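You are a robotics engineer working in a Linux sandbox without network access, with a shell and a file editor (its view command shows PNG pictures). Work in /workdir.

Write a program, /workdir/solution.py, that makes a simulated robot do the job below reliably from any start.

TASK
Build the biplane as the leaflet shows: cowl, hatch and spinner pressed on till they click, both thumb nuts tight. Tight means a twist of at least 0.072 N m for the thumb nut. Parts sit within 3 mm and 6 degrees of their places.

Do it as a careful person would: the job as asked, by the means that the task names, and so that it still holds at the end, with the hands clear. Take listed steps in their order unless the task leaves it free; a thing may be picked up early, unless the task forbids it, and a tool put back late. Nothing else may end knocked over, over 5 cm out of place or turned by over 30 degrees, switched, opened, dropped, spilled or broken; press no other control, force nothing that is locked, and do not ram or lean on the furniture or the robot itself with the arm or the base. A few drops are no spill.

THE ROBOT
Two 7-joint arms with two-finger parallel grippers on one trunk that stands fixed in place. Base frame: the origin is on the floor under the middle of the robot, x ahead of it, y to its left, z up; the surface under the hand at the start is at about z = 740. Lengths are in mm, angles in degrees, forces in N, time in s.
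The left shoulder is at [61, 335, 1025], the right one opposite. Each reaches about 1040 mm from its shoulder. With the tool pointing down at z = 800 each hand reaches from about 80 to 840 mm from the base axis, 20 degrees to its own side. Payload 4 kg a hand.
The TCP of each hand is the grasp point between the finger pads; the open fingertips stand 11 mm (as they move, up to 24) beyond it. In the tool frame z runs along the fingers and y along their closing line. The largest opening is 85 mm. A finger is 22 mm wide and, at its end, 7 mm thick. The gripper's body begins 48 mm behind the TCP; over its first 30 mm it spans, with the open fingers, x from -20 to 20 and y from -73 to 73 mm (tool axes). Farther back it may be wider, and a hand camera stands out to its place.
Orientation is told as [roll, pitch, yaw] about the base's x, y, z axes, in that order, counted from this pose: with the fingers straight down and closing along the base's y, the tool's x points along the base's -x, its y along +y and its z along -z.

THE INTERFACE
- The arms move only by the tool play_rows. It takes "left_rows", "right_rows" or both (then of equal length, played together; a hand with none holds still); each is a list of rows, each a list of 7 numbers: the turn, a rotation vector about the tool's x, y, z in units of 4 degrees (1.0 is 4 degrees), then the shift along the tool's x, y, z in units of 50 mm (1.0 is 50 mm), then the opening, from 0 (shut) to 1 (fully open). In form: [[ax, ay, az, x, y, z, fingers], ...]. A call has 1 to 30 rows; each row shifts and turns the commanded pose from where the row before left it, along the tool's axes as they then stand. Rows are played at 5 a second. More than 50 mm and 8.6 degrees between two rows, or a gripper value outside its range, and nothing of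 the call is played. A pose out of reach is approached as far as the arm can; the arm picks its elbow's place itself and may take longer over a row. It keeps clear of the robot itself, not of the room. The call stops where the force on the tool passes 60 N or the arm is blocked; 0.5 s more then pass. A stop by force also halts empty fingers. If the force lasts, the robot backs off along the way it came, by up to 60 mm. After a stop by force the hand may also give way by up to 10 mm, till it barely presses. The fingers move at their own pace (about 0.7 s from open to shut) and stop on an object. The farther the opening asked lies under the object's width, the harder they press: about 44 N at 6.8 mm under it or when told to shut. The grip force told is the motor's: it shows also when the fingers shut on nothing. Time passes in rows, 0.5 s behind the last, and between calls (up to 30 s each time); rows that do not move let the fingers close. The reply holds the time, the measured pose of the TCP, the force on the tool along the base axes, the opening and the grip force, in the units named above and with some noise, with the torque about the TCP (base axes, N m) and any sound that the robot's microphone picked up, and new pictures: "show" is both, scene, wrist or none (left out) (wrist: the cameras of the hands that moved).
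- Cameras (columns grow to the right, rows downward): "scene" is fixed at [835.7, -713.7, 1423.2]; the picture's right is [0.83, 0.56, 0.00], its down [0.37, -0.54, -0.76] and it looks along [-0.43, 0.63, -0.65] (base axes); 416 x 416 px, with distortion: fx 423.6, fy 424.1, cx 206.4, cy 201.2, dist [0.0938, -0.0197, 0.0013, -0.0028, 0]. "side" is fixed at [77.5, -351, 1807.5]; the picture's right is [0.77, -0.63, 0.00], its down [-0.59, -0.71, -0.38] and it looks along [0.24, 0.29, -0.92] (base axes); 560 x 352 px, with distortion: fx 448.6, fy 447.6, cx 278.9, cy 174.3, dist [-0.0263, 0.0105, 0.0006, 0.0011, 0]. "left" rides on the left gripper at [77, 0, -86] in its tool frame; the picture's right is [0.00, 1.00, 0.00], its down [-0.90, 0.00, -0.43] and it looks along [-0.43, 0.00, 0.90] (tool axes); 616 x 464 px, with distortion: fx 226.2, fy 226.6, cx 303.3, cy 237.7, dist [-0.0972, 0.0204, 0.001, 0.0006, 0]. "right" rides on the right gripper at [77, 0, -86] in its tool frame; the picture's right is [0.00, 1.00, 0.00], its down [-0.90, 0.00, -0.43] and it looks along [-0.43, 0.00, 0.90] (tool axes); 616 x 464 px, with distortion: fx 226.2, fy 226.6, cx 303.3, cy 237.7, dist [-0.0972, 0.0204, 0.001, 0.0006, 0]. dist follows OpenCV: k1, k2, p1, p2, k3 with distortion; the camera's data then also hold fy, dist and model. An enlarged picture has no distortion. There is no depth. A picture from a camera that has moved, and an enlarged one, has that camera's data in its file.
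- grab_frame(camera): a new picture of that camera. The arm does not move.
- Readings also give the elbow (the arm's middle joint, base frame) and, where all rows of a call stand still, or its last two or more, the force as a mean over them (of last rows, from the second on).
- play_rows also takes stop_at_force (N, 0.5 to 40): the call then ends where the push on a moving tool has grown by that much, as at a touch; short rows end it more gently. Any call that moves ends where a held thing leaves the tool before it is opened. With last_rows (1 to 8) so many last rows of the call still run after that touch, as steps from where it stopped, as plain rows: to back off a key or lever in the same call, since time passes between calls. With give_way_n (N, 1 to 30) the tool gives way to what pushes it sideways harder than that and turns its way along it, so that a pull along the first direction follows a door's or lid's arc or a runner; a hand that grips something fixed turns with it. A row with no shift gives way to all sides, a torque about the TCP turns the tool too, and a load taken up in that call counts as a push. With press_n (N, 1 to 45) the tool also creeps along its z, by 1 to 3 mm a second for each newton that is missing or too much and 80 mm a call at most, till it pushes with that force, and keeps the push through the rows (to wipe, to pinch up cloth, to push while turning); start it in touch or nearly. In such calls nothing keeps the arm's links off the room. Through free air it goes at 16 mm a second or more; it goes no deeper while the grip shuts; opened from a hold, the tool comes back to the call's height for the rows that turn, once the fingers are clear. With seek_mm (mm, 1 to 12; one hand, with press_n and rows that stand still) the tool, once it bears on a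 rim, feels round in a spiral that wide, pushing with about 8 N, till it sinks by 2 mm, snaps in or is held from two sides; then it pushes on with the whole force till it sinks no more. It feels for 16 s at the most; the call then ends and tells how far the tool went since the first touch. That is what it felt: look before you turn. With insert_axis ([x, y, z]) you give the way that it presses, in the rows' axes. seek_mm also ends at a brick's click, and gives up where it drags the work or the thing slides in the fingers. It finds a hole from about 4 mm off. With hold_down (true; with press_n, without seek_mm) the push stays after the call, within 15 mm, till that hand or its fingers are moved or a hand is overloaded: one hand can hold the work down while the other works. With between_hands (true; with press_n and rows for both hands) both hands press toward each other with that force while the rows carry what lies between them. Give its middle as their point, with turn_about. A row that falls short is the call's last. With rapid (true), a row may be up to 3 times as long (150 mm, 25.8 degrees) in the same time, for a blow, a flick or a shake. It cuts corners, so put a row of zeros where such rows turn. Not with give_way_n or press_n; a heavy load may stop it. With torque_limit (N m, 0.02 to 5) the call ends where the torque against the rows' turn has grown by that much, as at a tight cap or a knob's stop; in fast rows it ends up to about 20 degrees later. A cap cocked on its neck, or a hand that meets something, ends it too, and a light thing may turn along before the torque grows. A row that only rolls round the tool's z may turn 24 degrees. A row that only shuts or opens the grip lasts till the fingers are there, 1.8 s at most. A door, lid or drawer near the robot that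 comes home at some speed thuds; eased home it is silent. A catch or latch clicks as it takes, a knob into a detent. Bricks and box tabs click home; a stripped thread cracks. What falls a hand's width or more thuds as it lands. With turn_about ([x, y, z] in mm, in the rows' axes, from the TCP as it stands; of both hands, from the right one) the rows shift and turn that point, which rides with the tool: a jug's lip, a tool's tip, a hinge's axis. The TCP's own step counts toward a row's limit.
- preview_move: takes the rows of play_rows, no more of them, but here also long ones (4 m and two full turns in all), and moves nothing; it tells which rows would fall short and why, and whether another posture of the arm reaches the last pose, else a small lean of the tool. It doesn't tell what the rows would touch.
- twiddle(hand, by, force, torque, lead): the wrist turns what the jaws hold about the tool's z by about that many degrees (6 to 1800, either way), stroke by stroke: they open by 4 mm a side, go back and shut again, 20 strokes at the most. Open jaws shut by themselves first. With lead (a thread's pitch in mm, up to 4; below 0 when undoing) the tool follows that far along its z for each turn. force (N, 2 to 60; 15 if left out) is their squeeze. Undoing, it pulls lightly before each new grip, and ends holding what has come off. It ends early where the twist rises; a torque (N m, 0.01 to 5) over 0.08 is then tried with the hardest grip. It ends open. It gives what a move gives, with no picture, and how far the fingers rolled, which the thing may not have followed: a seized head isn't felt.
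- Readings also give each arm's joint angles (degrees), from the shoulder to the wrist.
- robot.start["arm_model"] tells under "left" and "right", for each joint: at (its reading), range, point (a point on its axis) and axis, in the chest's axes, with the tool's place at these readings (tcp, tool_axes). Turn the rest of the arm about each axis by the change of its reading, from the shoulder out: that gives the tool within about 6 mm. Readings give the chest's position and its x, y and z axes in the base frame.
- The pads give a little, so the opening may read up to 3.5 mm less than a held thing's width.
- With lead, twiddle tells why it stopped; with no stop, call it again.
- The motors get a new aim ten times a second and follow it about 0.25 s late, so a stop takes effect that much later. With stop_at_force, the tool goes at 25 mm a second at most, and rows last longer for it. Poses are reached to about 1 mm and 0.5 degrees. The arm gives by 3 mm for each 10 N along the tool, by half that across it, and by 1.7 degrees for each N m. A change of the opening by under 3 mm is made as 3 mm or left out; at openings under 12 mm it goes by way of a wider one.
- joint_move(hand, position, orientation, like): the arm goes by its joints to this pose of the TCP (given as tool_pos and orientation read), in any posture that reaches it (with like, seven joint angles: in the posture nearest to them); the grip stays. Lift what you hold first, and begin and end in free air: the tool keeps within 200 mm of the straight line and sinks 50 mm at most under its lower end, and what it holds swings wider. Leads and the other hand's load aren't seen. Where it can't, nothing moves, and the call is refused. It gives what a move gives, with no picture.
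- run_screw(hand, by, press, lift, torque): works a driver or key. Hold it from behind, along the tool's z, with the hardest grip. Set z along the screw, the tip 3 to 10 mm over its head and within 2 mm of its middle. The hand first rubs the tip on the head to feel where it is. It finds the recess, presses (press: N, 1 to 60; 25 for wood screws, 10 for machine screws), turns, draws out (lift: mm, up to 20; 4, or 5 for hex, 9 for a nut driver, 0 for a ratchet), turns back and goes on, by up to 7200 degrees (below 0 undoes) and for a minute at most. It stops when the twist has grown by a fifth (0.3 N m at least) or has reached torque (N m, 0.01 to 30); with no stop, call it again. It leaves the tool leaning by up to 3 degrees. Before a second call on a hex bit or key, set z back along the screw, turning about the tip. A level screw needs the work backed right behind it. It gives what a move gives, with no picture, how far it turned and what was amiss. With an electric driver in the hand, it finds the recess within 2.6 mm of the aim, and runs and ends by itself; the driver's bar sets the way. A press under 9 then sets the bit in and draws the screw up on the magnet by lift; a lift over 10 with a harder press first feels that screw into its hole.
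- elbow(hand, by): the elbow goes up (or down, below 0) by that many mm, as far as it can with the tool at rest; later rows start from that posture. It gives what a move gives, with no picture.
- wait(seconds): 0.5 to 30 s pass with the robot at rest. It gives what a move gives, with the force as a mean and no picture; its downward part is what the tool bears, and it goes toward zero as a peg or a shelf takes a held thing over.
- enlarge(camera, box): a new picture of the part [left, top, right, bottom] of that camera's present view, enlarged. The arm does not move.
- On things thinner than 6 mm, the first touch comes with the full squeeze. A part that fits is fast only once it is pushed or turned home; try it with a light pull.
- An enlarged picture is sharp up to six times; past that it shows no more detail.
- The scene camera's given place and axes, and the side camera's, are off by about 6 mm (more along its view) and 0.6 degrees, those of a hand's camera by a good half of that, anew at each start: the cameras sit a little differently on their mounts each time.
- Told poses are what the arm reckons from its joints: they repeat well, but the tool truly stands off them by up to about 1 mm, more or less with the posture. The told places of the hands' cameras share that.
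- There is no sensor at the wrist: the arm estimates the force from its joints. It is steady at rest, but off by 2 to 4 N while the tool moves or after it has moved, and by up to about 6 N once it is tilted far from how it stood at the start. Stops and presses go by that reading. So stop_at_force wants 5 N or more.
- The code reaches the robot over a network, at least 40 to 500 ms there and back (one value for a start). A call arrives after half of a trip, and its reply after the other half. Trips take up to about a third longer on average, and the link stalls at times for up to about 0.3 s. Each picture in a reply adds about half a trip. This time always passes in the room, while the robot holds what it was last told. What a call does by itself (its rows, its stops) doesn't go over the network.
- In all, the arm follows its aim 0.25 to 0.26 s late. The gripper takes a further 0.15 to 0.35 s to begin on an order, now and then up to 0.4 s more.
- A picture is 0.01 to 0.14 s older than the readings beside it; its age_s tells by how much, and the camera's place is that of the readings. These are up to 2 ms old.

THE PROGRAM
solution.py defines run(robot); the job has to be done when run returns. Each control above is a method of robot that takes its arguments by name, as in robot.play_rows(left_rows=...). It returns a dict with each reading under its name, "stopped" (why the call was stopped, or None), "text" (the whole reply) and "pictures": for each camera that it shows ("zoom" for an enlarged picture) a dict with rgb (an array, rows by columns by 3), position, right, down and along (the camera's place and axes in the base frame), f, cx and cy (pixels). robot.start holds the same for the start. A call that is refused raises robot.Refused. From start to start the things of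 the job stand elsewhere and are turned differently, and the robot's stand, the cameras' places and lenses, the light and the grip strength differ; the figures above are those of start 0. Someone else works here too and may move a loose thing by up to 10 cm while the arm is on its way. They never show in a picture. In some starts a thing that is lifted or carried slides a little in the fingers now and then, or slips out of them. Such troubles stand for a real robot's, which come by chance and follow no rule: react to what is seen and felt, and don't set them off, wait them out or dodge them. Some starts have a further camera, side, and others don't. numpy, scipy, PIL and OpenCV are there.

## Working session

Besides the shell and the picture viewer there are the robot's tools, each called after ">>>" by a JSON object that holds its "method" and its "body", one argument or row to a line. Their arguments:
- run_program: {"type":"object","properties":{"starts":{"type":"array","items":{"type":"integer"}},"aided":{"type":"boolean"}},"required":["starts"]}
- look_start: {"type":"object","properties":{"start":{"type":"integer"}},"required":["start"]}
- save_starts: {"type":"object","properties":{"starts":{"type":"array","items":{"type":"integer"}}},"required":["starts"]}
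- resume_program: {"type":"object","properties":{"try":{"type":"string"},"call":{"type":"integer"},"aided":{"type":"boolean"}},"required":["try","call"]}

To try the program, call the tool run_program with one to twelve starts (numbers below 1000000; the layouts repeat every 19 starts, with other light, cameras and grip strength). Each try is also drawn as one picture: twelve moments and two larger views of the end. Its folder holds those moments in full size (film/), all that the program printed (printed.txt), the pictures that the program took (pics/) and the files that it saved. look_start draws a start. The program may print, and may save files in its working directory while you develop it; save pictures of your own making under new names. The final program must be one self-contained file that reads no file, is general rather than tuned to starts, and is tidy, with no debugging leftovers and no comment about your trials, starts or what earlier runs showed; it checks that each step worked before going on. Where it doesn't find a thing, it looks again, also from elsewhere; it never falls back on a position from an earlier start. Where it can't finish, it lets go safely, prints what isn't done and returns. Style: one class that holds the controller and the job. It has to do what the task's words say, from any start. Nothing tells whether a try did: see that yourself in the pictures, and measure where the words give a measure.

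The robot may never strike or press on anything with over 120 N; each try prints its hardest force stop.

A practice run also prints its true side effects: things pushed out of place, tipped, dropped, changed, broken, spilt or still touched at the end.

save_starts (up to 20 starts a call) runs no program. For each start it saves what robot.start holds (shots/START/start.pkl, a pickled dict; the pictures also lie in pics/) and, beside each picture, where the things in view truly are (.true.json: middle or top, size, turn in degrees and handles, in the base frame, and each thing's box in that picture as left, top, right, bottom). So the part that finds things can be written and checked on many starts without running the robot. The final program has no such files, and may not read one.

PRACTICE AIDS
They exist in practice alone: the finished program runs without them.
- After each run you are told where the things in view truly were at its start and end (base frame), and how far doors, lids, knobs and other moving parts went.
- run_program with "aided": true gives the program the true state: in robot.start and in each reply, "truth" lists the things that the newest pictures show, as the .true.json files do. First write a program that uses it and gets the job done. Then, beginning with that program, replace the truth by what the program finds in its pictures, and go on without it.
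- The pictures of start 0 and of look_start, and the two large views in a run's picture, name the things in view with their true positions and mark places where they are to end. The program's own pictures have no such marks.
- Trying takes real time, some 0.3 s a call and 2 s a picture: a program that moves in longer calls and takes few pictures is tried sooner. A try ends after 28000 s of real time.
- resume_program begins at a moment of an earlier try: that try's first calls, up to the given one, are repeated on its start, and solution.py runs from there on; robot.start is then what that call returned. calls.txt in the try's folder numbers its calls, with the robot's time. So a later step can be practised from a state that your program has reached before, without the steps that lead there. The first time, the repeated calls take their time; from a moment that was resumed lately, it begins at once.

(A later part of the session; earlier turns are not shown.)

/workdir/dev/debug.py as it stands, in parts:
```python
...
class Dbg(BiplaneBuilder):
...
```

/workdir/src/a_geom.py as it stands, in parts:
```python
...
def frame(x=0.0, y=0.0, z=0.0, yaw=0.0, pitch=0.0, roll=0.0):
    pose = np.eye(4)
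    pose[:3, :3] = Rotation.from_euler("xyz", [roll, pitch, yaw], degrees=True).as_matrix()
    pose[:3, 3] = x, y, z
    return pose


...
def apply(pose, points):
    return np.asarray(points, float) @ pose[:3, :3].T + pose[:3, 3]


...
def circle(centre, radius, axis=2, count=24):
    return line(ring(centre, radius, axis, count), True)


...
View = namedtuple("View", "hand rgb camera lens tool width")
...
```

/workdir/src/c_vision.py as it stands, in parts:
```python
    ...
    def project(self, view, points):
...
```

```bash
cd /workdir && cat dev/debug.py dev/r1.py dev/mont.py; nproc; free -g
```

```text
import pickle, time, os
class Dbg(BiplaneBuilder):
    nfit=0; save=True
    def log(self,*a):
        with open('log.txt','a') as f: print(f"[{self.reading['time']:.0f}s c{self.robot.n}]",*[np.round(x,2).tolist() if isinstance(x,(np.ndarray,float)) else x for x in a],file=f)
    def rel(self,pose):
        return to_step(inv(self.board)@pose)
    def play(self,hand,rows,goal,**o):
        ok=super().play(hand,rows,goal,**o)
        if not ok and not o: self.log('NOT ARRIVED',hand,to_step(inv(goal)@self.tool(hand)),self.reading['stopped'],self.robot.lasttext[:0])
        return ok
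    def fit(self,views,what,guess,spread,pivot=None):
        t=time.time(); r=super().fit(views,what,guess,spread,pivot); Dbg.nfit+=1
        nm=what if isinstance(what,str) else 'fus'; pv=guess if pivot is None else pivot
        if getattr(self,'quiet',False): return r
        self.log(f'fit{Dbg.nfit}',nm,f'score {r.score:.2f}','d',to_step(inv(pv)@r.pose@inv(guess)@pv),'sd',np.sqrt(np.diag(inv(r.information))),f'{time.time()-t:.1f}s')
        if self.save: self.draw(views,what,r.pose,f'f{Dbg.nfit:03d}_{nm.replace(" ","")}',dict(guess=guess,spread=spread,pivot=pivot))
        return r
    def draw(self,views,what,pose,name,extra={}):
        body=PARTS[what].shape if isinstance(what,str) else what
        for k,v in enumerate(views):
            im=np.ascontiguousarray((255*(np.clip(v.rgb,0,255)/255)**.8).astype(np.uint8)[:,:,::-1]); P,D=self.edge_points(v,body,pose,self.in_the_way(v,what),7)
            if len(P):
                off,h=self.nearest_edges(self.edge_profiles(v,P,D,pose,pose,2)[0])
                for (a,b),o,m in zip(self.project(v,apply(pose,P)),off,h): cv2.circle(im,(int(a*16),int(b*16)),16,(255,255,0) if abs(o)<1.2 and m>7 else (255,0,255),-1,cv2.LINE_AA,4)
            cv2.imwrite(f'{name}_{k}.jpg',im)
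        pickle.dump(dict(views=[tuple(v._replace(rgb=np.clip(v.rgb+.5,0,255).astype(np.uint8))) for v in views],what=what if isinstance(what,str) else None,pose=pose,state=self.state(),**extra),open(name+'.pkl','wb'))
    KEEP='aim opening told_mount mount_error board poses held mounted'.split()
    def state(self): return {k:getattr(self,k) for k in self.KEEP}
    def checkpoint(self,tag):
        pickle.dump(dict(self.state(),wide=self.wide,arm_model=self.robot.start['arm_model']),open(f'state_{self.robot.n}.pkl','wb')); self.log('CHECKPOINT',tag,'call',self.robot.n)
    def solve_mount(self,hand,s):
        super().solve_mount(hand,s); self.log('mount',hand,to_step(self.mount_error[hand]),'board',to_step(self.board))
class Counter:
    def __init__(s,r,n=0): s._r=r; s.n=n; s.start=dict(r.start); s.Refused=r.Refused; s.lasttext=''
    def __getattr__(s,k):
        f=getattr(s._r,k)
        def g(**a):
            s.n+=1; r=f(**a); s.lasttext=r['text']
            extra={a_:b for a_,b in r.items() if not any(a_.startswith(p) for p in('left_','right_','chest','time','text','pictures','truth','left joints','right joints','left hand would','right hand would')) and b}
            if extra or (k=='preview_move' and 'short' in r['text']):
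                with open('log.txt','a') as fh: print(f'   c{s.n} {k}',extra or r['text'][:260],file=fh)
            return r
        return g
def make(robot,state=None):
    if not state: return Dbg(Counter(robot))
    st=pickle.load(open(state,'rb')); c=Counter(robot,int(state.split('_')[-1][:-4])); c.start['arm_model']=st.pop('arm_model'); c.start['pictures']=st['wide']
    b=Dbg(c); b.__dict__.update(st); return b
def run(robot):
    b=make(robot); print(b.find_board(),to_step(b.board).round(1))
    for h in HANDS: print(b.calibrate(h),to_step(b.mount_error[h]).round(2),to_step(b.board).round(2))
    b.checkpoint('calibrated')
import sys,cv2,numpy as np,glob,os
# usage: mont.py out cols scale files...
out,cols,sc=sys.argv[1],int(sys.argv[2]),float(sys.argv[3])
ims=[]
for f in sys.argv[4:]:
    im=cv2.imread(f)
    c=np.zeros((464,616,3),np.uint8); k=min(464/im.shape[0],616/im.shape[1])
    if abs(k-1)>0.02: im=cv2.resize(im,None,fx=k,fy=k,interpolation=cv2.INTER_AREA)
    c[:min(464,im.shape[0]),:min(616,im.shape[1])]=im[:464,:616]
    if sc!=1: c=cv2.resize(c,None,fx=sc,fy=sc,interpolation=cv2.INTER_AREA if sc<1 else cv2.INTER_CUBIC)
    cv2.putText(c,os.path.basename(f)[:-4],(3,14),0,0.5,(255,255,0),1)
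    ims.append(c)
while len(ims)%cols: ims.append(ims[0]*0)
cv2.imwrite(out,np.vstack([np.hstack(ims[i:i+cols]) for i in range(0,len(ims),cols)]))
2
               total        used        free      shared  buff/cache   available
Mem:               3           0           3           0           0           3
Swap:              0           0           0
```

```bash
cd /workdir && ls runs runs/009_start0 runs/009_start0/* | head -80; cat runs/009_start0/log.txt; ls start0 start0/pics
```

```text
runs/009_start0/calls.txt
runs/009_start0/f001_fus.pkl
runs/009_start0/f001_fus_0.jpg
runs/009_start0/f002_fus.pkl
runs/009_start0/f002_fus_0.jpg
runs/009_start0/f003_fus.pkl
runs/009_start0/f003_fus_0.jpg
runs/009_start0/f004_fus.pkl
runs/009_start0/f004_fus_0.jpg
runs/009_start0/f005_fus.pkl
runs/009_start0/f005_fus_0.jpg
runs/009_start0/f006_fus.pkl
runs/009_start0/f006_fus_0.jpg
runs/009_start0/f007_fus.pkl
runs/009_start0/f007_fus_0.jpg
runs/009_start0/f008_fus.pkl
runs/009_start0/f008_fus_0.jpg
runs/009_start0/f009_fus.pkl
runs/009_start0/f009_fus_0.jpg
runs/009_start0/f010_fus.pkl
runs/009_start0/f010_fus_0.jpg
runs/009_start0/film.png
runs/009_start0/log.txt
runs/009_start0/printed.txt
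runs/009_start0/solution.py
runs/009_start0/state_44.pkl

runs:
002_start0
003_start0
004_start0
005_start0
006_start0
007_start6
008_start6
009_start0
009_start10
009_start4

runs/009_start0:
calls.txt
f001_fus.pkl
f001_fus_0.jpg
f002_fus.pkl
f002_fus_0.jpg
f003_fus.pkl
f003_fus_0.jpg
f004_fus.pkl
f004_fus_0.jpg
f005_fus.pkl
f005_fus_0.jpg
f006_fus.pkl
f006_fus_0.jpg
f007_fus.pkl
f007_fus_0.jpg
f008_fus.pkl
f008_fus_0.jpg
f009_fus.pkl
f009_fus_0.jpg
f010_fus.pkl
f010_fus_0.jpg
film
film.png
log.txt
pics
printed.txt
solution.py
state_44.pkl

runs/009_start0/film:
00_0s.png
01_8s.png
02_13s.png
03_13s.png
04_18s.png
05_23s.png
06_31s.png
07_36s.png
08_45s.png
09_45s.png
[4s c6] fit1 fus score 0.96 d [4.17, 4.36, -6.87, 0.32, -0.1, -0.14] sd [0.11, 0.17, 0.25, 0.14, 0.07, 0.04] 0.0s
[4s c6] mount left [-0.0, 0.0, -0.0, 0.09, -0.28, -0.13] board [378.62, -62.43, 745.1, 0.0, 0.0, -0.14]
[9s c10] fit2 fus score 0.93 d [-1.31, -3.65, 0.02, -0.2, 0.03, -0.01] sd [0.07, 0.09, 0.15, 0.07, 0.05, 0.02] 0.0s
[9s c10] mount left [-2.33, 0.58, 0.28, -0.01, -0.3, -0.12] board [379.76, -64.9, 745.14, 0.0, 0.0, -0.16]
[13s c14] fit3 fus score 0.94 d [0.27, 0.03, -0.04, -0.11, -0.12, -0.03] sd [0.11, 0.22, 0.27, 0.18, 0.11, 0.03] 0.0s
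[13s c14] mount left [-2.17, 0.45, 0.16, -0.06, -0.32, -0.15] board [379.86, -64.87, 745.2, 0.0, 0.0, -0.15]
[18s c18] fit4 fus score 0.89 d [-0.22, 3.14, 0.69, -0.0, 0.08, 0.12] sd [0.07, 0.12, 0.14, 0.08, 0.05, 0.04] 0.1s
[18s c18] mount left [-2.3, 3.23, -5.67, -0.06, -0.25, -0.32] board [379.83, -64.93, 751.63, 0.0, 0.0, 0.06]
[23s c22] fit5 fus score 1.00 d [-0.09, -0.02, 0.21, -0.01, -0.03, -0.01] sd [0.12, 0.12, 0.15, 0.1, 0.06, 0.03] 0.1s
[23s c22] mount left [-2.29, 3.2, -5.61, -0.06, -0.25, -0.31] board [379.81, -64.92, 751.61, 0.0, 0.0, 0.05]
[32s c28] fit6 fus score 0.96 d [0.31, 0.14, -2.26, 0.31, -0.16, 0.32] sd [0.12, 0.17, 0.25, 0.14, 0.08, 0.04] 0.1s
[32s c28] mount right [0.0, 0.0, -0.0, 0.09, -0.29, -0.13] board [379.26, -66.48, 749.37, 0.0, 0.0, 0.36]
[36s c32] fit7 fus score 0.91 d [-0.59, 1.38, -0.24, 0.06, -0.16, 0.01] sd [0.07, 0.1, 0.15, 0.08, 0.06, 0.02] 0.1s
[36s c32] mount right [1.42, -0.07, -0.03, 0.04, -0.34, -0.18] board [379.65, -65.51, 749.29, 0.0, 0.0, 0.39]
[41s c36] fit8 fus score 0.95 d [-0.13, 0.03, 0.03, 0.03, -0.1, -0.01] sd [0.12, 0.24, 0.29, 0.19, 0.12, 0.03] 0.1s
[41s c36] mount right [1.31, -0.27, -0.13, 0.01, -0.33, -0.18] board [379.6, -65.49, 749.32, 0.0, 0.0, 0.39]
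[46s c40] fit9 fus score 0.90 d [-0.21, -0.36, 0.22, 0.03, 0.03, 0.02] sd [0.06, 0.11, 0.13, 0.07, 0.06, 0.04] 0.1s
[46s c40] mount right [1.39, 0.05, -0.93, 0.01, -0.36, -0.11] board [379.59, -65.43, 750.21, 0.0, 0.0, 0.32]
[50s c44] fit10 fus score 0.97 d [0.21, -0.08, 0.52, -0.21, 0.04, -0.05] sd [0.12, 0.1, 0.15, 0.09, 0.06, 0.04] 0.1s
[50s c44] mount right [1.46, 0.1, -1.18, -0.0, -0.44, 0.06] board [379.63, -65.31, 750.52, 0.0, 0.0, 0.14]
[50s c44] CHECKPOINT calibrated call 44
start0:
pics

start0/pics:
000_left.json
000_left.png
000_right.json
000_right.png
000_scene.json
000_scene.png
000_side.json
000_side.png
```

View /workdir/start0/pics/000_side.png

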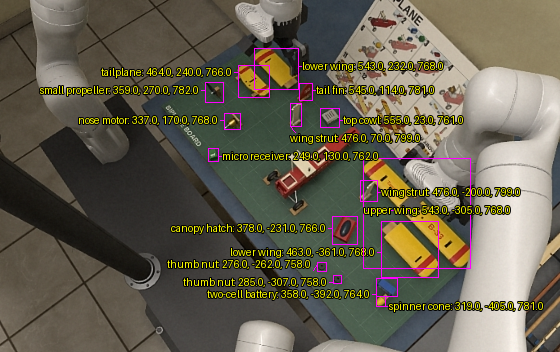

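View /workdir/start0/pics/000_scene.png

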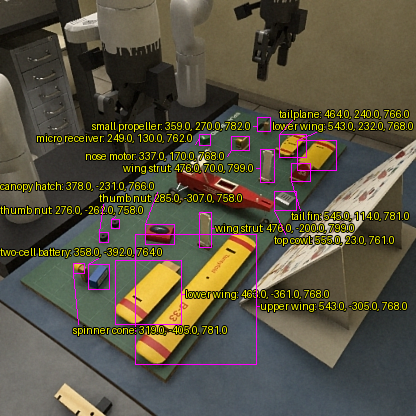

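```bash
cd /workdir && python3 dev/mont.py tmp/m.png 3 1 runs/009_start0/f00{1,2,3,4,5,9}_fus_0.jpg; cat shots/0/pics/000_side.true.json | head -c 2500; ls shots/0 shots/0/pics; cat runs/009_start0/calls.txt | head -12
```

```text
{"time_s": 0.0, "things": [{"name": "lower wing", "centre": [543.0, 232.0, 768.0], "size": [147.0, 58.0, 8.0], "yaw": -90.0, "tilt": 0, "foot_top_z": [764.0, 772.0], "box": [254, 48, 298, 89]}, {"name": "lower wing", "centre": [463.0, -361.0, 768.0], "size": [147.0, 58.0, 8.0], "yaw": -90.0, "tilt": 0, "foot_top_z": [764.0, 772.0], "box": [381, 221, 438, 277]}, {"name": "wing strut", "centre": [476.0, 70.0, 799.0], "size": [12.0, 28.0, 93.0], "yaw": -90.0, "tilt": 0, "foot_top_z": [753.0, 846.0], "box": [290, 103, 301, 126]}, {"name": "wing strut", "centre": [476.0, -200.0, 799.0], "size": [12.0, 28.0, 93.0], "yaw": -90.0, "tilt": 0, "foot_top_z": [753.0, 846.0], "box": [360, 180, 377, 201]}, {"name": "upper wing", "centre": [543.0, -305.0, 768.0], "size": [330.0, 58.0, 8.0], "yaw": -90.0, "tilt": 0, "foot_top_z": [764.0, 772.0], "box": [363, 158, 470, 268]}, {"name": "tailplane", "centre": [464.0, 240.0, 766.0], "size": [116.0, 42.0, 5.0], "yaw": -90.0, "tilt": 0, "foot_top_z": [764.0, 769.0], "box": [238, 65, 269, 97]}, {"name": "tail fin", "centre": [545.0, 114.0, 781.0], "size": [4.0, 45.0, 59.0], "yaw": -90.0, "tilt": 2, "foot_top_z": [752.0, 811.0], "box": [299, 83, 312, 100]}, {"name": "micro receiver", "centre": [249.0, 130.0, 762.0], "size": [20.0, 24.0, 20.0], "yaw": 160.0, "tilt": 0, "foot_top_z": [752.0, 772.0], "box": [208, 148, 218, 161]}, {"name": "two-cell battery", "centre": [358.0, -392.0, 764.0], "size": [18.0, 40.0, 24.0], "yaw": -167.0, "tilt": 0, "foot_top_z": [752.0, 776.0], "box": [376, 278, 397, 296]}, {"name": "nose motor",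 "centre": [337.0, 170.0, 768.0], "size": [30.0, 32.0, 42.0], "yaw": -90.0, "tilt": 90, "foot_top_z": [752.0, 784.0], "box": [224, 113, 240, 129]}, {"name": "small propeller", "centre": [359.0, 270.0, 782.0], "size": [80.0, 14.0, 8.0], "yaw": -90.0, "tilt": 90, "foot_top_z": [775.0, 789.0], "box": [205, 82, 223, 102]}, {"name": "thumb nut", "centre": [276.0, -262.0, 758.0], "size": [18.0, 18.0, 13.0], "yaw": 121.0, "tilt": 0, "foot_top_z": [752.0, 765.0], "box": [317, 262, 326, 271]}, {"name": "thumb nut", "centre": [285.0, -307.0, 758.0], "size": [18.0, 18.0, 13.0], "yaw": 47.0, "tilt": 0, "foot_top_z": [752.0, 765.0], "box": [333, 275, 341, 283]}, {"name": "top cowl", "centre": [555.0, 23.0, 761.0], "size": [38.0, 36.0, 18.0], "yaw": -97.0, "tilt": 0, "foot_top_z": [752.0, 770.0], "box": [320, 108, 339, 127]}, {"name": "canopy hatch", "centre": [378.0, -231.0, 766.0], "size": [38.0, 54.0, 27.0], "yaw": -68.0, shots/0:
pics
start.pkl

shots/0/pics:
000_left.json
000_left.png
000_left.true.json
000_right.json
000_right.png
000_right.true.json
000_scene.json
000_scene.png
000_scene.true.json
000_side.json
000_side.png
000_side.true.json
1 0.3 s preview_move
2 1.5 s play_rows
3 1.6 s preview_move
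4 3.2 s play_rows
5 4.3 s wait
6 4.4 s enlarge
7 4.7 s preview_move
8 7.7 s play_rows
9 8.8 s wait
10 8.8 s enlarge
11 9.1 s preview_move
12 12.1 s play_rows
```

View /workdir/tmp/m.png

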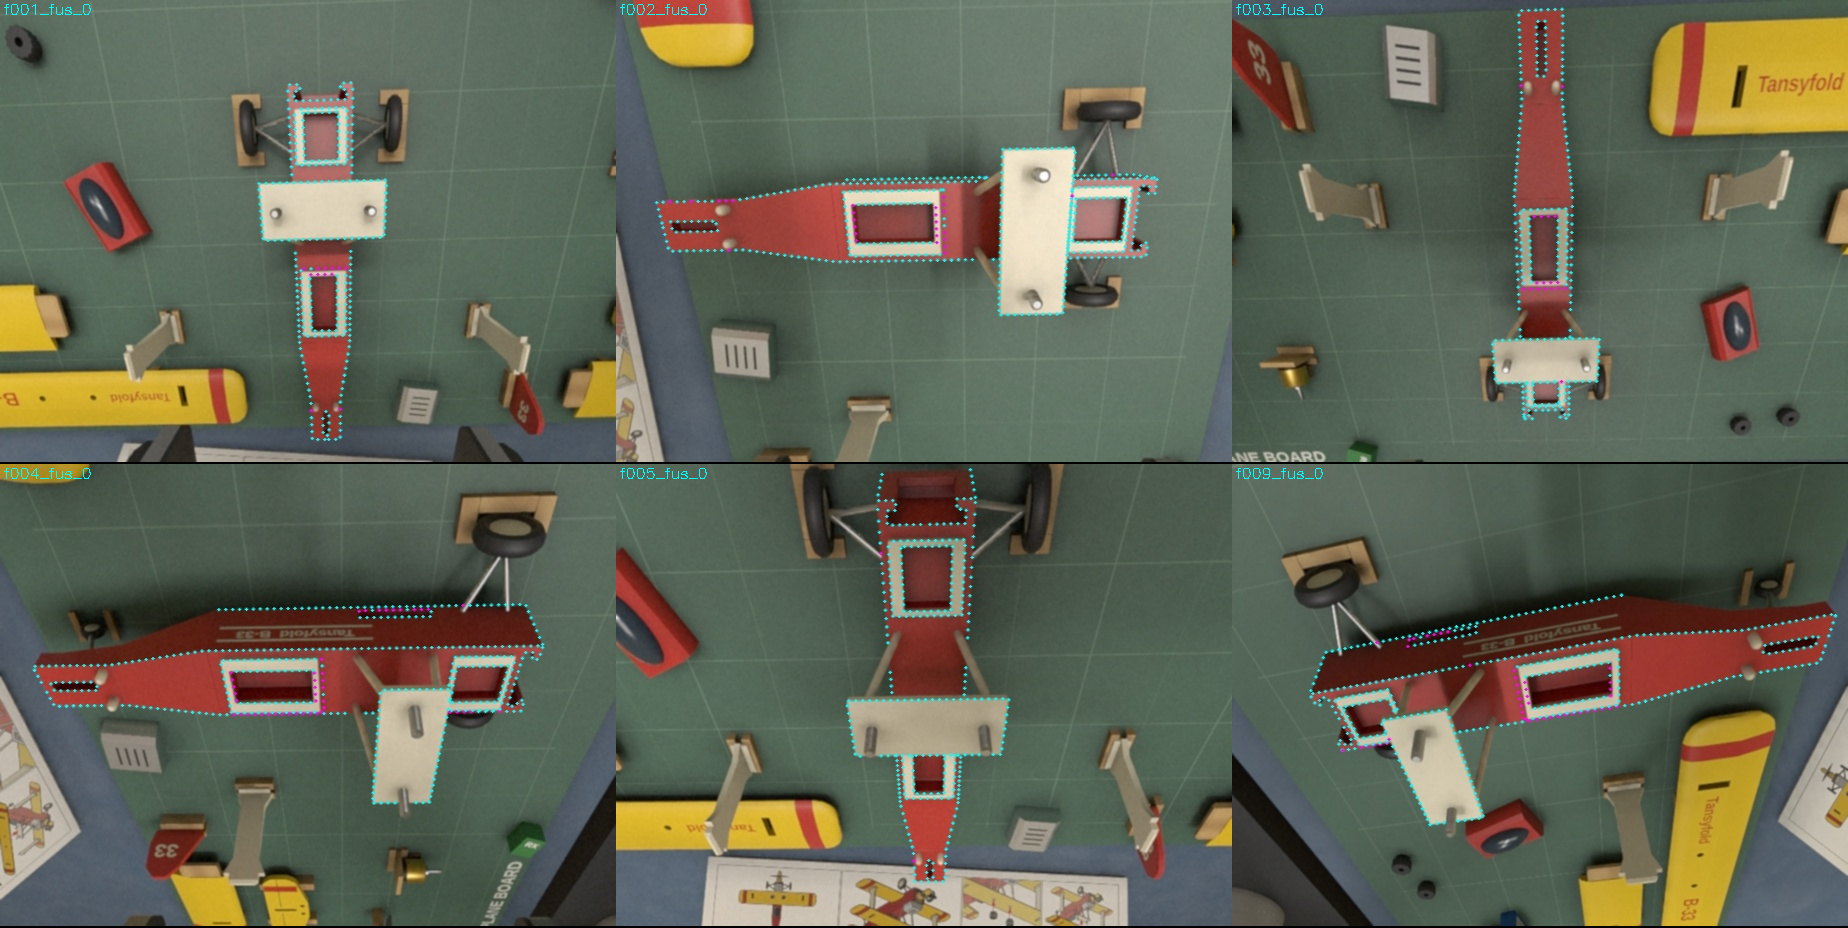

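```bash
cd /workdir && cat dev/fus.py dev/ba.py | head -170
```

```text
import sys; sys.path.insert(0,'dev')
from ba import *
par=dict(X=380,Y=-65,Z=752,yaw=0,nose=-64,w=18,top=58,bot=19,f0=-54,f1=-25,fw=15.5,fz=61,fi0=-51.5,fi1=-27,fiw=10.5,r0=37,r1=87,rw=15.5,ri0=41,ri1=83,riw=9.5,
 p0=-14,p1=14,pw=32,pz=108,pb=105,sy=25,sr=2.5,sz=123,t0=95,t1=140,t2=179,tw=11.5,ts0=152,ts1=174,tsw=2.2,px=146,py=8,pr=2.3,pgz=66,
 ws0=-13,ws1=24,wsz0=22,wsz1=27,n1=-61,n2=-56,nw1=12,nw2=15.5,nz=26,gx=318,gy=-40,gs=50)
def model(p,eye,v):
    R=rv([0,0,p.yaw/100]); T=np.array([p.X,p.Y,p.Z]); e=R.T@(eye-T)
    S=rectz(p.f0,p.f1,-p.fw,p.fw,p.fz)+rectz(p.fi0,p.fi1,-p.fiw,p.fiw,p.fz)+rectz(p.r0,p.r1,-p.rw,p.rw,p.fz)+rectz(p.ri0,p.ri1,-p.riw,p.riw,p.fz)
    S+=rectz(p.p0,p.p1,-p.pw,p.pw,p.pz)+rectz(p.ts0,p.ts1,-p.tsw,p.tsw,p.top)
    if abs(e[1])>100 or e[0]<-100: S+=rectz(p.p0,p.p1,-p.pw,p.pw,p.pb)+rectz(p.f0,p.f1,-p.fw,p.fw,p.top)+rectz(p.r0,p.r1,-p.rw,p.rw,p.top)
    for s in(1,-1):
        S+=loop([[p.n2,0,p.top],[p.n2,s*p.nw2,p.top],[p.n1,s*p.nw2,p.top],[p.n1,s*p.nw1,p.top],[p.nose,s*p.nw1,p.top],[p.nose,s*p.w,p.top],[p.t0,s*p.w,p.top],[p.t1,s*p.tw,p.top],[p.t2,s*p.tw,p.top],[p.t2,0,p.top]],False)
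        S+=loop([[p.nose,0,p.bot],[p.nose,s*p.w,p.bot],[p.t0,s*p.w,p.bot]],False)+loop([[p.nose,s*p.w,p.bot],[p.nose,s*p.w,p.top]],False)
        S+=loop([[p.nose,0,p.nz],[p.nose,s*p.nw1,p.nz],[p.nose,s*p.nw1,p.top]],False)
        S+=recty(p.ws0,p.ws1,s*p.w,p.wsz0,p.wsz1)
        S+=sil([0,s*p.sy,p.pz+2],[0,s*p.sy,p.sz-2],p.sr,e)+sil([p.px,s*p.py,p.top+1],[p.px,s*p.py,p.pgz-2],p.pr,e)
    O=[boxv(p.nose,p.t0,-p.w,p.w,p.bot,p.top),boxv(p.p0,p.p1,-p.pw,p.pw,p.pb,p.pz),boxv(p.f0,p.f1,-p.fw,p.fw,p.top-1,p.fz),boxv(p.r0,p.r1,-p.rw,p.rw,p.top-1,p.fz),boxv(p.t0,p.t2,-p.tw,p.tw,45,p.top)]
    G=[([p.gx+p.gs*i,-400,752],[p.gx+p.gs*i,300,752]) for i in range(-1,5)]+[([270,p.gy+p.gs*i,752],[560,p.gy+p.gs*i,752]) for i in range(-7,7)]
    return [(R@a+T,R@b+T) for a,b in S],G,[o@R.T+T for o in O]
if __name__=='__main__':
    d='runs/005_start0/'
    views=[V(d+n) for n in 'top0 top1 top2 top3 nose side0 side1'.split()]
    from tri import *
    print([onp(views[0].p,u,v,2,752) for u,v in [(100,89),(95,211),(205,20),(105,300),(555,130)]])
    q,c=adjust(views,lambda *a:(lambda m:(m[0][:20],[],m[2]))(model(*a)),par,fixed=['Z'],ranges=(22,18,14,10,7,5,3,3),parsig=1)
    q,c=adjust(views,lambda *a:(lambda m:(m[0],[],m[2]))(model(*a)),q,fixed=['Z'],cams=c,ranges=(7,5,5,3,3,2))
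    pickle.dump((q,c),open('tmp/fus.pkl','wb'))
    overlay([views[i] for i in (0,1,4,5)],'tmp/m.png',2)
"""dev: parametric edge bundle adjustment"""
import numpy as np, cv2, pickle
from scipy.spatial import ConvexHull
from scipy.spatial.transform import Rotation as Rot
def rv(v): return Rot.from_rotvec(v).as_matrix()
class V:
    def __init__(s,name,cam=0,d=None):
        d=d or pickle.load(open(name+'.pkl','rb')); p=d['pic']; s.state=d.get('state'); s.name=name; s.cam=cam; s.p=p
        s.rgb=p['rgb']; s.img=cv2.GaussianBlur(p['rgb'].astype(np.float32),(0,0),0.7)
        R=np.c_[p['right'],p['down'],p['along']]; u,_,w=np.linalg.svd(R); s.R0=u@w; s.t0=np.array(p['position'],float)
    def pose(s,c,o):
        R=s.R0@rv(c[3:]/100); t=s.t0+s.R0@c[:3]
        return rv(o[3:]/100)@R,t+o[:3]
    def proj(s,P,R,t):
        q=(P-t)@R; z=np.maximum(q[:,2],1); x=q[:,0]/z; y=q[:,1]/z; p=s.p
        if 'dist' in p:
            k1,k2,p1,p2,k3=p['dist']; r2=np.minimum(x*x+y*y,4); c=1+k1*r2+k2*r2*r2
            x,y=x*c+2*p1*x*y+p2*(r2+2*x*x),y*c+p1*(r2+2*y*y)+2*p2*x*y
        return np.c_[p['f']*x+p['cx'],p.get('fy',p['f'])*y+p['cy']]
def boxv(x0,x1,y0,y1,z0,z1): return np.array([[x,y,z] for x in(x0,x1) for y in(y0,y1) for z in(z0,z1)],float)
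def loop(pts,closed=True):
    pts=[np.array(p,float) for p in pts]; return [(pts[i],pts[(i+1)%len(pts)]) for i in range(len(pts)-(0 if closed else 1))]
def rectz(x0,x1,y0,y1,z): return loop([[x0,y0,z],[x1,y0,z],[x1,y1,z],[x0,y1,z]])
def recty(x0,x1,y,z0,z1): return loop([[x0,y,z0],[x1,y,z0],[x1,y,z1],[x0,y,z1]])
def boxe(x0,x1,y0,y1,z0,z1,bottom=True): return rectz(x0,x1,y0,y1,z1)+(rectz(x0,x1,y0,y1,z0) if bottom else [])+[(np.array([x,y,z0]),np.array([x,y,z1])) for x in(x0,x1) for y in(y0,y1)]
def circ(c,r,ax=2,n=16):
    a=np.arange(n)*2*np.pi/n; P=np.tile(np.array(c,float),(n,1)); i,j=[k for k in range(3) if k!=ax]; r=r/(1-(1-np.cos(np.pi/n))*.67); P[:,i]+=r*np.cos(a); P[:,j]+=r*np.sin(a); return loop(P)
def cylv(a,b,r,n=10):
    a,b=np.array(a,float),np.array(b,float); d=(b-a)/np.linalg.norm(b-a); u=np.cross(d,[.3,.5,.8]);u/=np.linalg.norm(u); w=np.cross(d,u)
    return np.array([e+r*(u*np.cos(t)+w*np.sin(t)) for e in(a,b) for t in np.arange(n)*2*np.pi/n])
def sil(a,b,r,eye):
    a,b=np.array(a,float),np.array(b,float); d=(b-a)/np.linalg.norm(b-a); e=eye-a; e-=d*(e@d); D=np.linalg.norm(e); e/=D; w=np.cross(d,e)
    c=min(r/D,.99); return [(a+o,b+o) for s in(1,-1) for o in [r*(e*c+s*w*np.sqrt(1-c*c))]]
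def hidden(P,eye,solids,shrink=.25):
    h=np.zeros(len(P),bool); D=eye-P
    for v in solids:
        E=ConvexHull(v).equations; a=P@E[:,:3].T+E[:,3]+shrink; b=D@E[:,:3].T
        with np.errstate(all='ignore'): t=-a/b
        lo=np.where(b<0,t,-np.inf).max(1); hi=np.where(b>0,t,np.inf).min(1)
        h|=(np.maximum(lo,0)<np.minimum(hi,1))
    return h
def search(v,uv,n,R,ridge):
    st=np.arange(-R-3,R+3.01,.5); tg=np.c_[-n[:,1],n[:,0]]; prof=0
    for k in(-1.5,0,1.5):
        m=(uv[:,None]+n[:,None]*st[None,:,None]+k*tg[:,None]).astype(np.float32)
        prof=prof+cv2.remap(v.img,m[...,0],m[...,1],cv2.INTER_CUBIC,borderMode=cv2.BORDER_REPLICATE)/3
    g=np.zeros(prof.shape[:2]); g[:,2:-2]=np.linalg.norm(prof[:,4:]-prof[:,:-4],axis=2)
    L=prof.mean(2); rg=np.zeros_like(g); rg[:,5:-5]=np.maximum(0,3*(L[:,5:-5]-np.maximum(L[:,10:],L[:,:-10])*0-(L[:,10:]+L[:,:-10])/2))
    g=np.where(ridge[:,None],rg,g)
    pk=np.zeros_like(g,bool); pk[:,1:-1]=(g[:,1:-1]>=g[:,2:])&(g[:,1:-1]>g[:,:-2])&(abs(st[1:-1])<=R)
    sc=np.sqrt(g)*pk*np.exp(-.5*(st/(R*.7))**2); i=np.clip(sc.argmax(1),1,len(st)-2); r=np.arange(len(i))
    a,b,c=g[r,i-1],g[r,i],g[r,i+1]; off=st[i]+.5*np.clip(.5*(a-c)/np.minimum(a-2*b+c,-1e-6),-.5,.5)
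    return off,np.where(sc.max(1)>0,b,0)
def adjust(views,model,par,fixed=(),cams=None,ranges=(14,10,7,5,3,3,2,2),camsig=3,offsig=(.4,.1),parsig=2,verbose=True,step=7):
    keys=[k for k in par if k not in fixed]; nc=max(v.cam for v in views)+1
    x=np.r_[[par[k] for k in keys],np.zeros(6*nc) if cams is None else np.ravel(cams),np.zeros(6*len(views))].astype(float); x0=x.copy(); K=len(keys)
    sig=np.r_[[parsig]*K,([camsig]*3+[camsig*.25]*3)*nc,([offsig[0]]*3+[offsig[1]]*3)*len(views)]
    def P(x): q=dict(par); q.update(zip(keys,x[:K])); return type('P',(),q)
    for it,Rg in enumerate(ranges):
        H=np.diag(1/sig**2); g=(x0-x)/sig**2; stats=[]
        for vi,v in enumerate(views):
            ci=np.arange(K+6*v.cam,K+6*v.cam+6); oi=np.arange(K+6*nc+6*vi,K+6*nc+6*vi+6)
            R,t=v.pose(x[ci],x[oi]); segs,ridges,solids=model(P(x),t,v); S=np.array(segs+ridges,float)
            ln=np.linalg.norm(v.proj(S[:,0],R,t)-v.proj(S[:,1],R,t),axis=1); n=np.clip((ln/step).astype(int),1,150); n[len(segs):]=100
            idx=np.repeat(np.arange(len(S)),n); fr=np.concatenate([(np.arange(k)+.8)/(k+.6) for k in n])[:,None]
            pts=lambda S:S[idx,0]*(1-fr)+S[idx,1]*fr
            Q=pts(S); uv=v.proj(Q,R,t); d=S[idx,1]-S[idx,0]; tg=v.proj(Q+d*1e-3,R,t)-uv; tg/=np.linalg.norm(tg,axis=1)[:,None]+1e-12; nr=np.c_[tg[:,1],-tg[:,0]]
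            ok=(uv[:,0]>5)&(uv[:,1]>5)&(uv[:,0]<v.img.shape[1]-5)&(uv[:,1]<v.img.shape[0]-5)&((Q-t)@R[:,2]>20)
            ok[ok]=~hidden(Q[ok],t,solids)
            idx,fr,uv,nr,Q=idx[ok],fr[ok],uv[ok],nr[ok],Q[ok]
            if not len(idx): continue
            off,mag=search(v,uv,nr,Rg,idx>=len(segs))
            w=np.clip(mag/30,0,1)**2*(mag>6)/(1+(off/(Rg*.25))**2)**2/(Rg*.25)**2*.3
            cols=[];J=[]
            for k in range(K):
                xx=x.copy();xx[k]+=.01; s2,r2,_=model(P(xx),t,v); S2=np.array(s2+r2,float)
                if np.abs(S2-S).max()>0: cols.append(k); J.append(((v.proj(pts(S2),R,t)-uv)*nr).sum(1)/.01)
            for k in np.r_[ci,oi]:
                xx=x.copy();xx[k]+=.01; cols.append(k); J.append(((v.proj(Q,*v.pose(xx[ci],xx[oi]))-uv)*nr).sum(1)/.01)
            J=np.array(J).T; H[np.ix_(cols,cols)]+=J.T@(J*w[:,None]); g[cols]+=J.T@(w*off)
            v.last=(uv,nr,off,mag); stats.append(np.median(abs(off[mag>15])) if (mag>15).any() else -1)
        x=x+np.linalg.solve(H,g)
    sd=np.sqrt(np.diag(np.linalg.inv(H)))
    out=dict(par); out.update(zip(keys,x[:K]))
    if verbose:
        print(' '.join(f'{k}={x[i]:.2f}'+('?' if sd[i]>.5 else '') for i,k in enumerate(keys))); print('cams',np.round(x[K:K+6*nc],2),'med',np.round(stats,2))
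    for vi,v in enumerate(views): v.off=x[K+6*nc+6*vi:][:6]
    return out,x[K:K+6*nc].reshape(-1,6)
def overlay(views,fn,cols=3,sc=1):
    ims=[]
    for v in views:
        im=np.zeros((464,616,3),np.uint8); im[:v.rgb.shape[0],:v.rgb.shape[1]]=v.rgb[:464,:616,::-1]
        for (u,w),o,m in zip(v.last[0],v.last[2],v.last[3]): cv2.circle(im,(int(u*16),int(w*16)),16,(255,255,0) if abs(o)<.8 and m>6 else (255,0,255),-1,cv2.LINE_AA,4)
        ims.append(im)
    while len(ims)%cols: ims.append(ims[0]*0)
    cv2.imwrite(fn,cv2.resize(np.vstack([np.hstack(ims[i:i+cols]) for i in range(0,len(ims),cols)]),None,fx=sc,fy=sc,interpolation=cv2.INTER_AREA))
def coarse(views,model,par,keys,sigs,cams,camsig=None,Rg=40,seed=0):
    """global search over a few parameters (and camera 0..n mounts)"""
    rng=np.random.default_rng(seed); cams=np.array(cams,float); K=len(keys)
    x=np.r_[[par[k] for k in keys],cams.ravel()]; sig=np.r_[sigs,np.tile(camsig if camsig is not None else np.zeros(6),len(cams))]
    def P(x): q=dict(par); q.update(zip(keys,x[:K])); return type('P',(),q)
    Js=[];Gs=[]
    for v in views:
        def pts(x,idx=None,fr=None):
            R,t=v.pose(x[K+6*v.cam:][:6],np.zeros(6)); segs,_,solids=model(P(x),t,v); S=np.array(segs,float)
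            if idx is None:
                ln=np.linalg.norm(v.proj(S[:,0],R,t)-v.proj(S[:,1],R,t),axis=1); n=np.clip((ln/10).astype(int),1,50)
                idx=np.repeat(np.arange(len(S)),n); fr=np.concatenate([(np.arange(k)+.8)/(k+.6) for k in n])[:,None]
                Q=S[idx,0]*(1-fr)+S[idx,1]*fr; uv=v.proj(Q,R,t)
                ok=(uv[:,0]>5)&(uv[:,1]>5)&(uv[:,0]<610)&(uv[:,1]<456)&~hidden(Q,t,solids); return idx[ok],fr[ok]
            return v.proj(S[idx,0]*(1-fr)+S[idx,1]*fr,R,t)
        idx,fr=pts(x)
        if not len(idx): continue
        uv=pts(x,idx,fr); tg=pts(x,idx,fr+1e-3)-uv; tg/=np.linalg.norm(tg,axis=1)[:,None]+1e-12; nr=np.c_[tg[:,1],-tg[:,0]]
        Js.append(np.array([((pts(x+.01*e,idx,fr)-uv)*nr).sum(1)/.01 for e in np.eye(len(x))]).T)
        st=np.arange(-Rg,Rg+1.); m=(uv[:,None]+nr[:,None]*st[None,:,None]).astype(np.float32)
        pr=cv2.remap(v.img,m[...,0],m[...,1],cv2.INTER_LINEAR,borderMode=cv2.BORDER_REPLICATE)
        Gs.append(np.minimum(np.linalg.norm(np.gradient(pr,axis=1),axis=2),15))
    J=np.vstack(Js);G=np.vstack(Gs); from scipy.ndimage import gaussian_filter1d as gf
    pop=rng.normal(size=(6000,len(x)))*sig
    for bl,j in((3,.35),(2.5,.25),(2,.15),(1.5,.1),(1,.06),(1,.03),(.7,.02)):
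        Gb=gf(G,bl,axis=1); i=np.clip(np.rint(pop@J.T).astype(int)+Rg,0,2*Rg); sc=Gb[np.arange(len(G)),i].mean(1)
        top=pop[np.argsort(-sc)[:40]]; pop=np.vstack([top,np.repeat(top,60,0)+rng.normal(size=(2400,len(x)))*sig*j])
    x=x+top[0]; q=dict(par); q.update(zip(keys,x[:K])); return q,x[K:].reshape(-1,6)
```

```bash
cd /workdir && cat > dev/off.py <<'EOF'
"""offline helpers: load a saved fit"""
import sys,pickle,glob,os
sys.path.insert(0,'/workdir')
src=''.join(open(f).read() for f in sorted(glob.glob('/workdir/src/*.py')))+open('/workdir/dev/debug.py').read()
exec(compile(src,'sol','exec'))
class R: n=0
def load(f,state=None):
    d=pickle.load(open(f,'rb')); b=Dbg.__new__(Dbg); b.__dict__.update(state or d['state']); b.robot=R; b.reading={'time':0}; b.quiet=True
    d['views']=[View(*v)._replace(rgb=v[1].astype(np.float32)) for v in d['views']]
    return b,d
def ortho(b,v,pose,x0,x1,y0,y1,res=0.1,grid=5):
    xs,ys=np.arange(x0,x1,res),np.arange(y0,y1,res)
    g=np.stack([*np.meshgrid(xs,ys),np.zeros((len(ys),len(xs)))],-1)
    px=b.project(v,apply(pose,g)).astype(np.float32)
    im=cv2.remap(v.rgb,px,None,cv2.INTER_CUBIC); im=np.ascontiguousarray((255*(np.clip(im,0,255)/255)**.75).astype(np.uint8)[:,:,::-1])
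    if grid:
      for x in np.arange(np.ceil(x0/grid)*grid,x1,grid):
        cv2.putText(im,f'{x:g}',(int((x-x0)/res)-8,10),0,.35,(255,255,0),1)
        for y in np.arange(np.ceil(y0/grid)*grid,y1,grid): cv2.circle(im,(int(round((x-x0)/res)),int(round((y-y0)/res))),1,(255,255,0),-1)
      for y in np.arange(np.ceil(y0/grid)*grid,y1,grid): cv2.putText(im,f'{y:g}',(0,int((y-y0)/res)+4),0,.35,(255,255,0),1)
    return im
EOF
python3 - <<'EOF'
exec(open('dev/off.py').read())
ims=[]
for f in ['runs/009_start0/f002_fus.pkl','runs/009_start4/f002_fus.pkl','runs/009_start10/f002_fus.pkl']:
    b,d=load(f); ims.append(ortho(b,d['views'][0],d['pose']@frame(z=63),-70,100,-22,22,0.12))
cv2.imwrite('tmp/m.png',np.vstack(ims))
EOF
```

```text
(no output)
```

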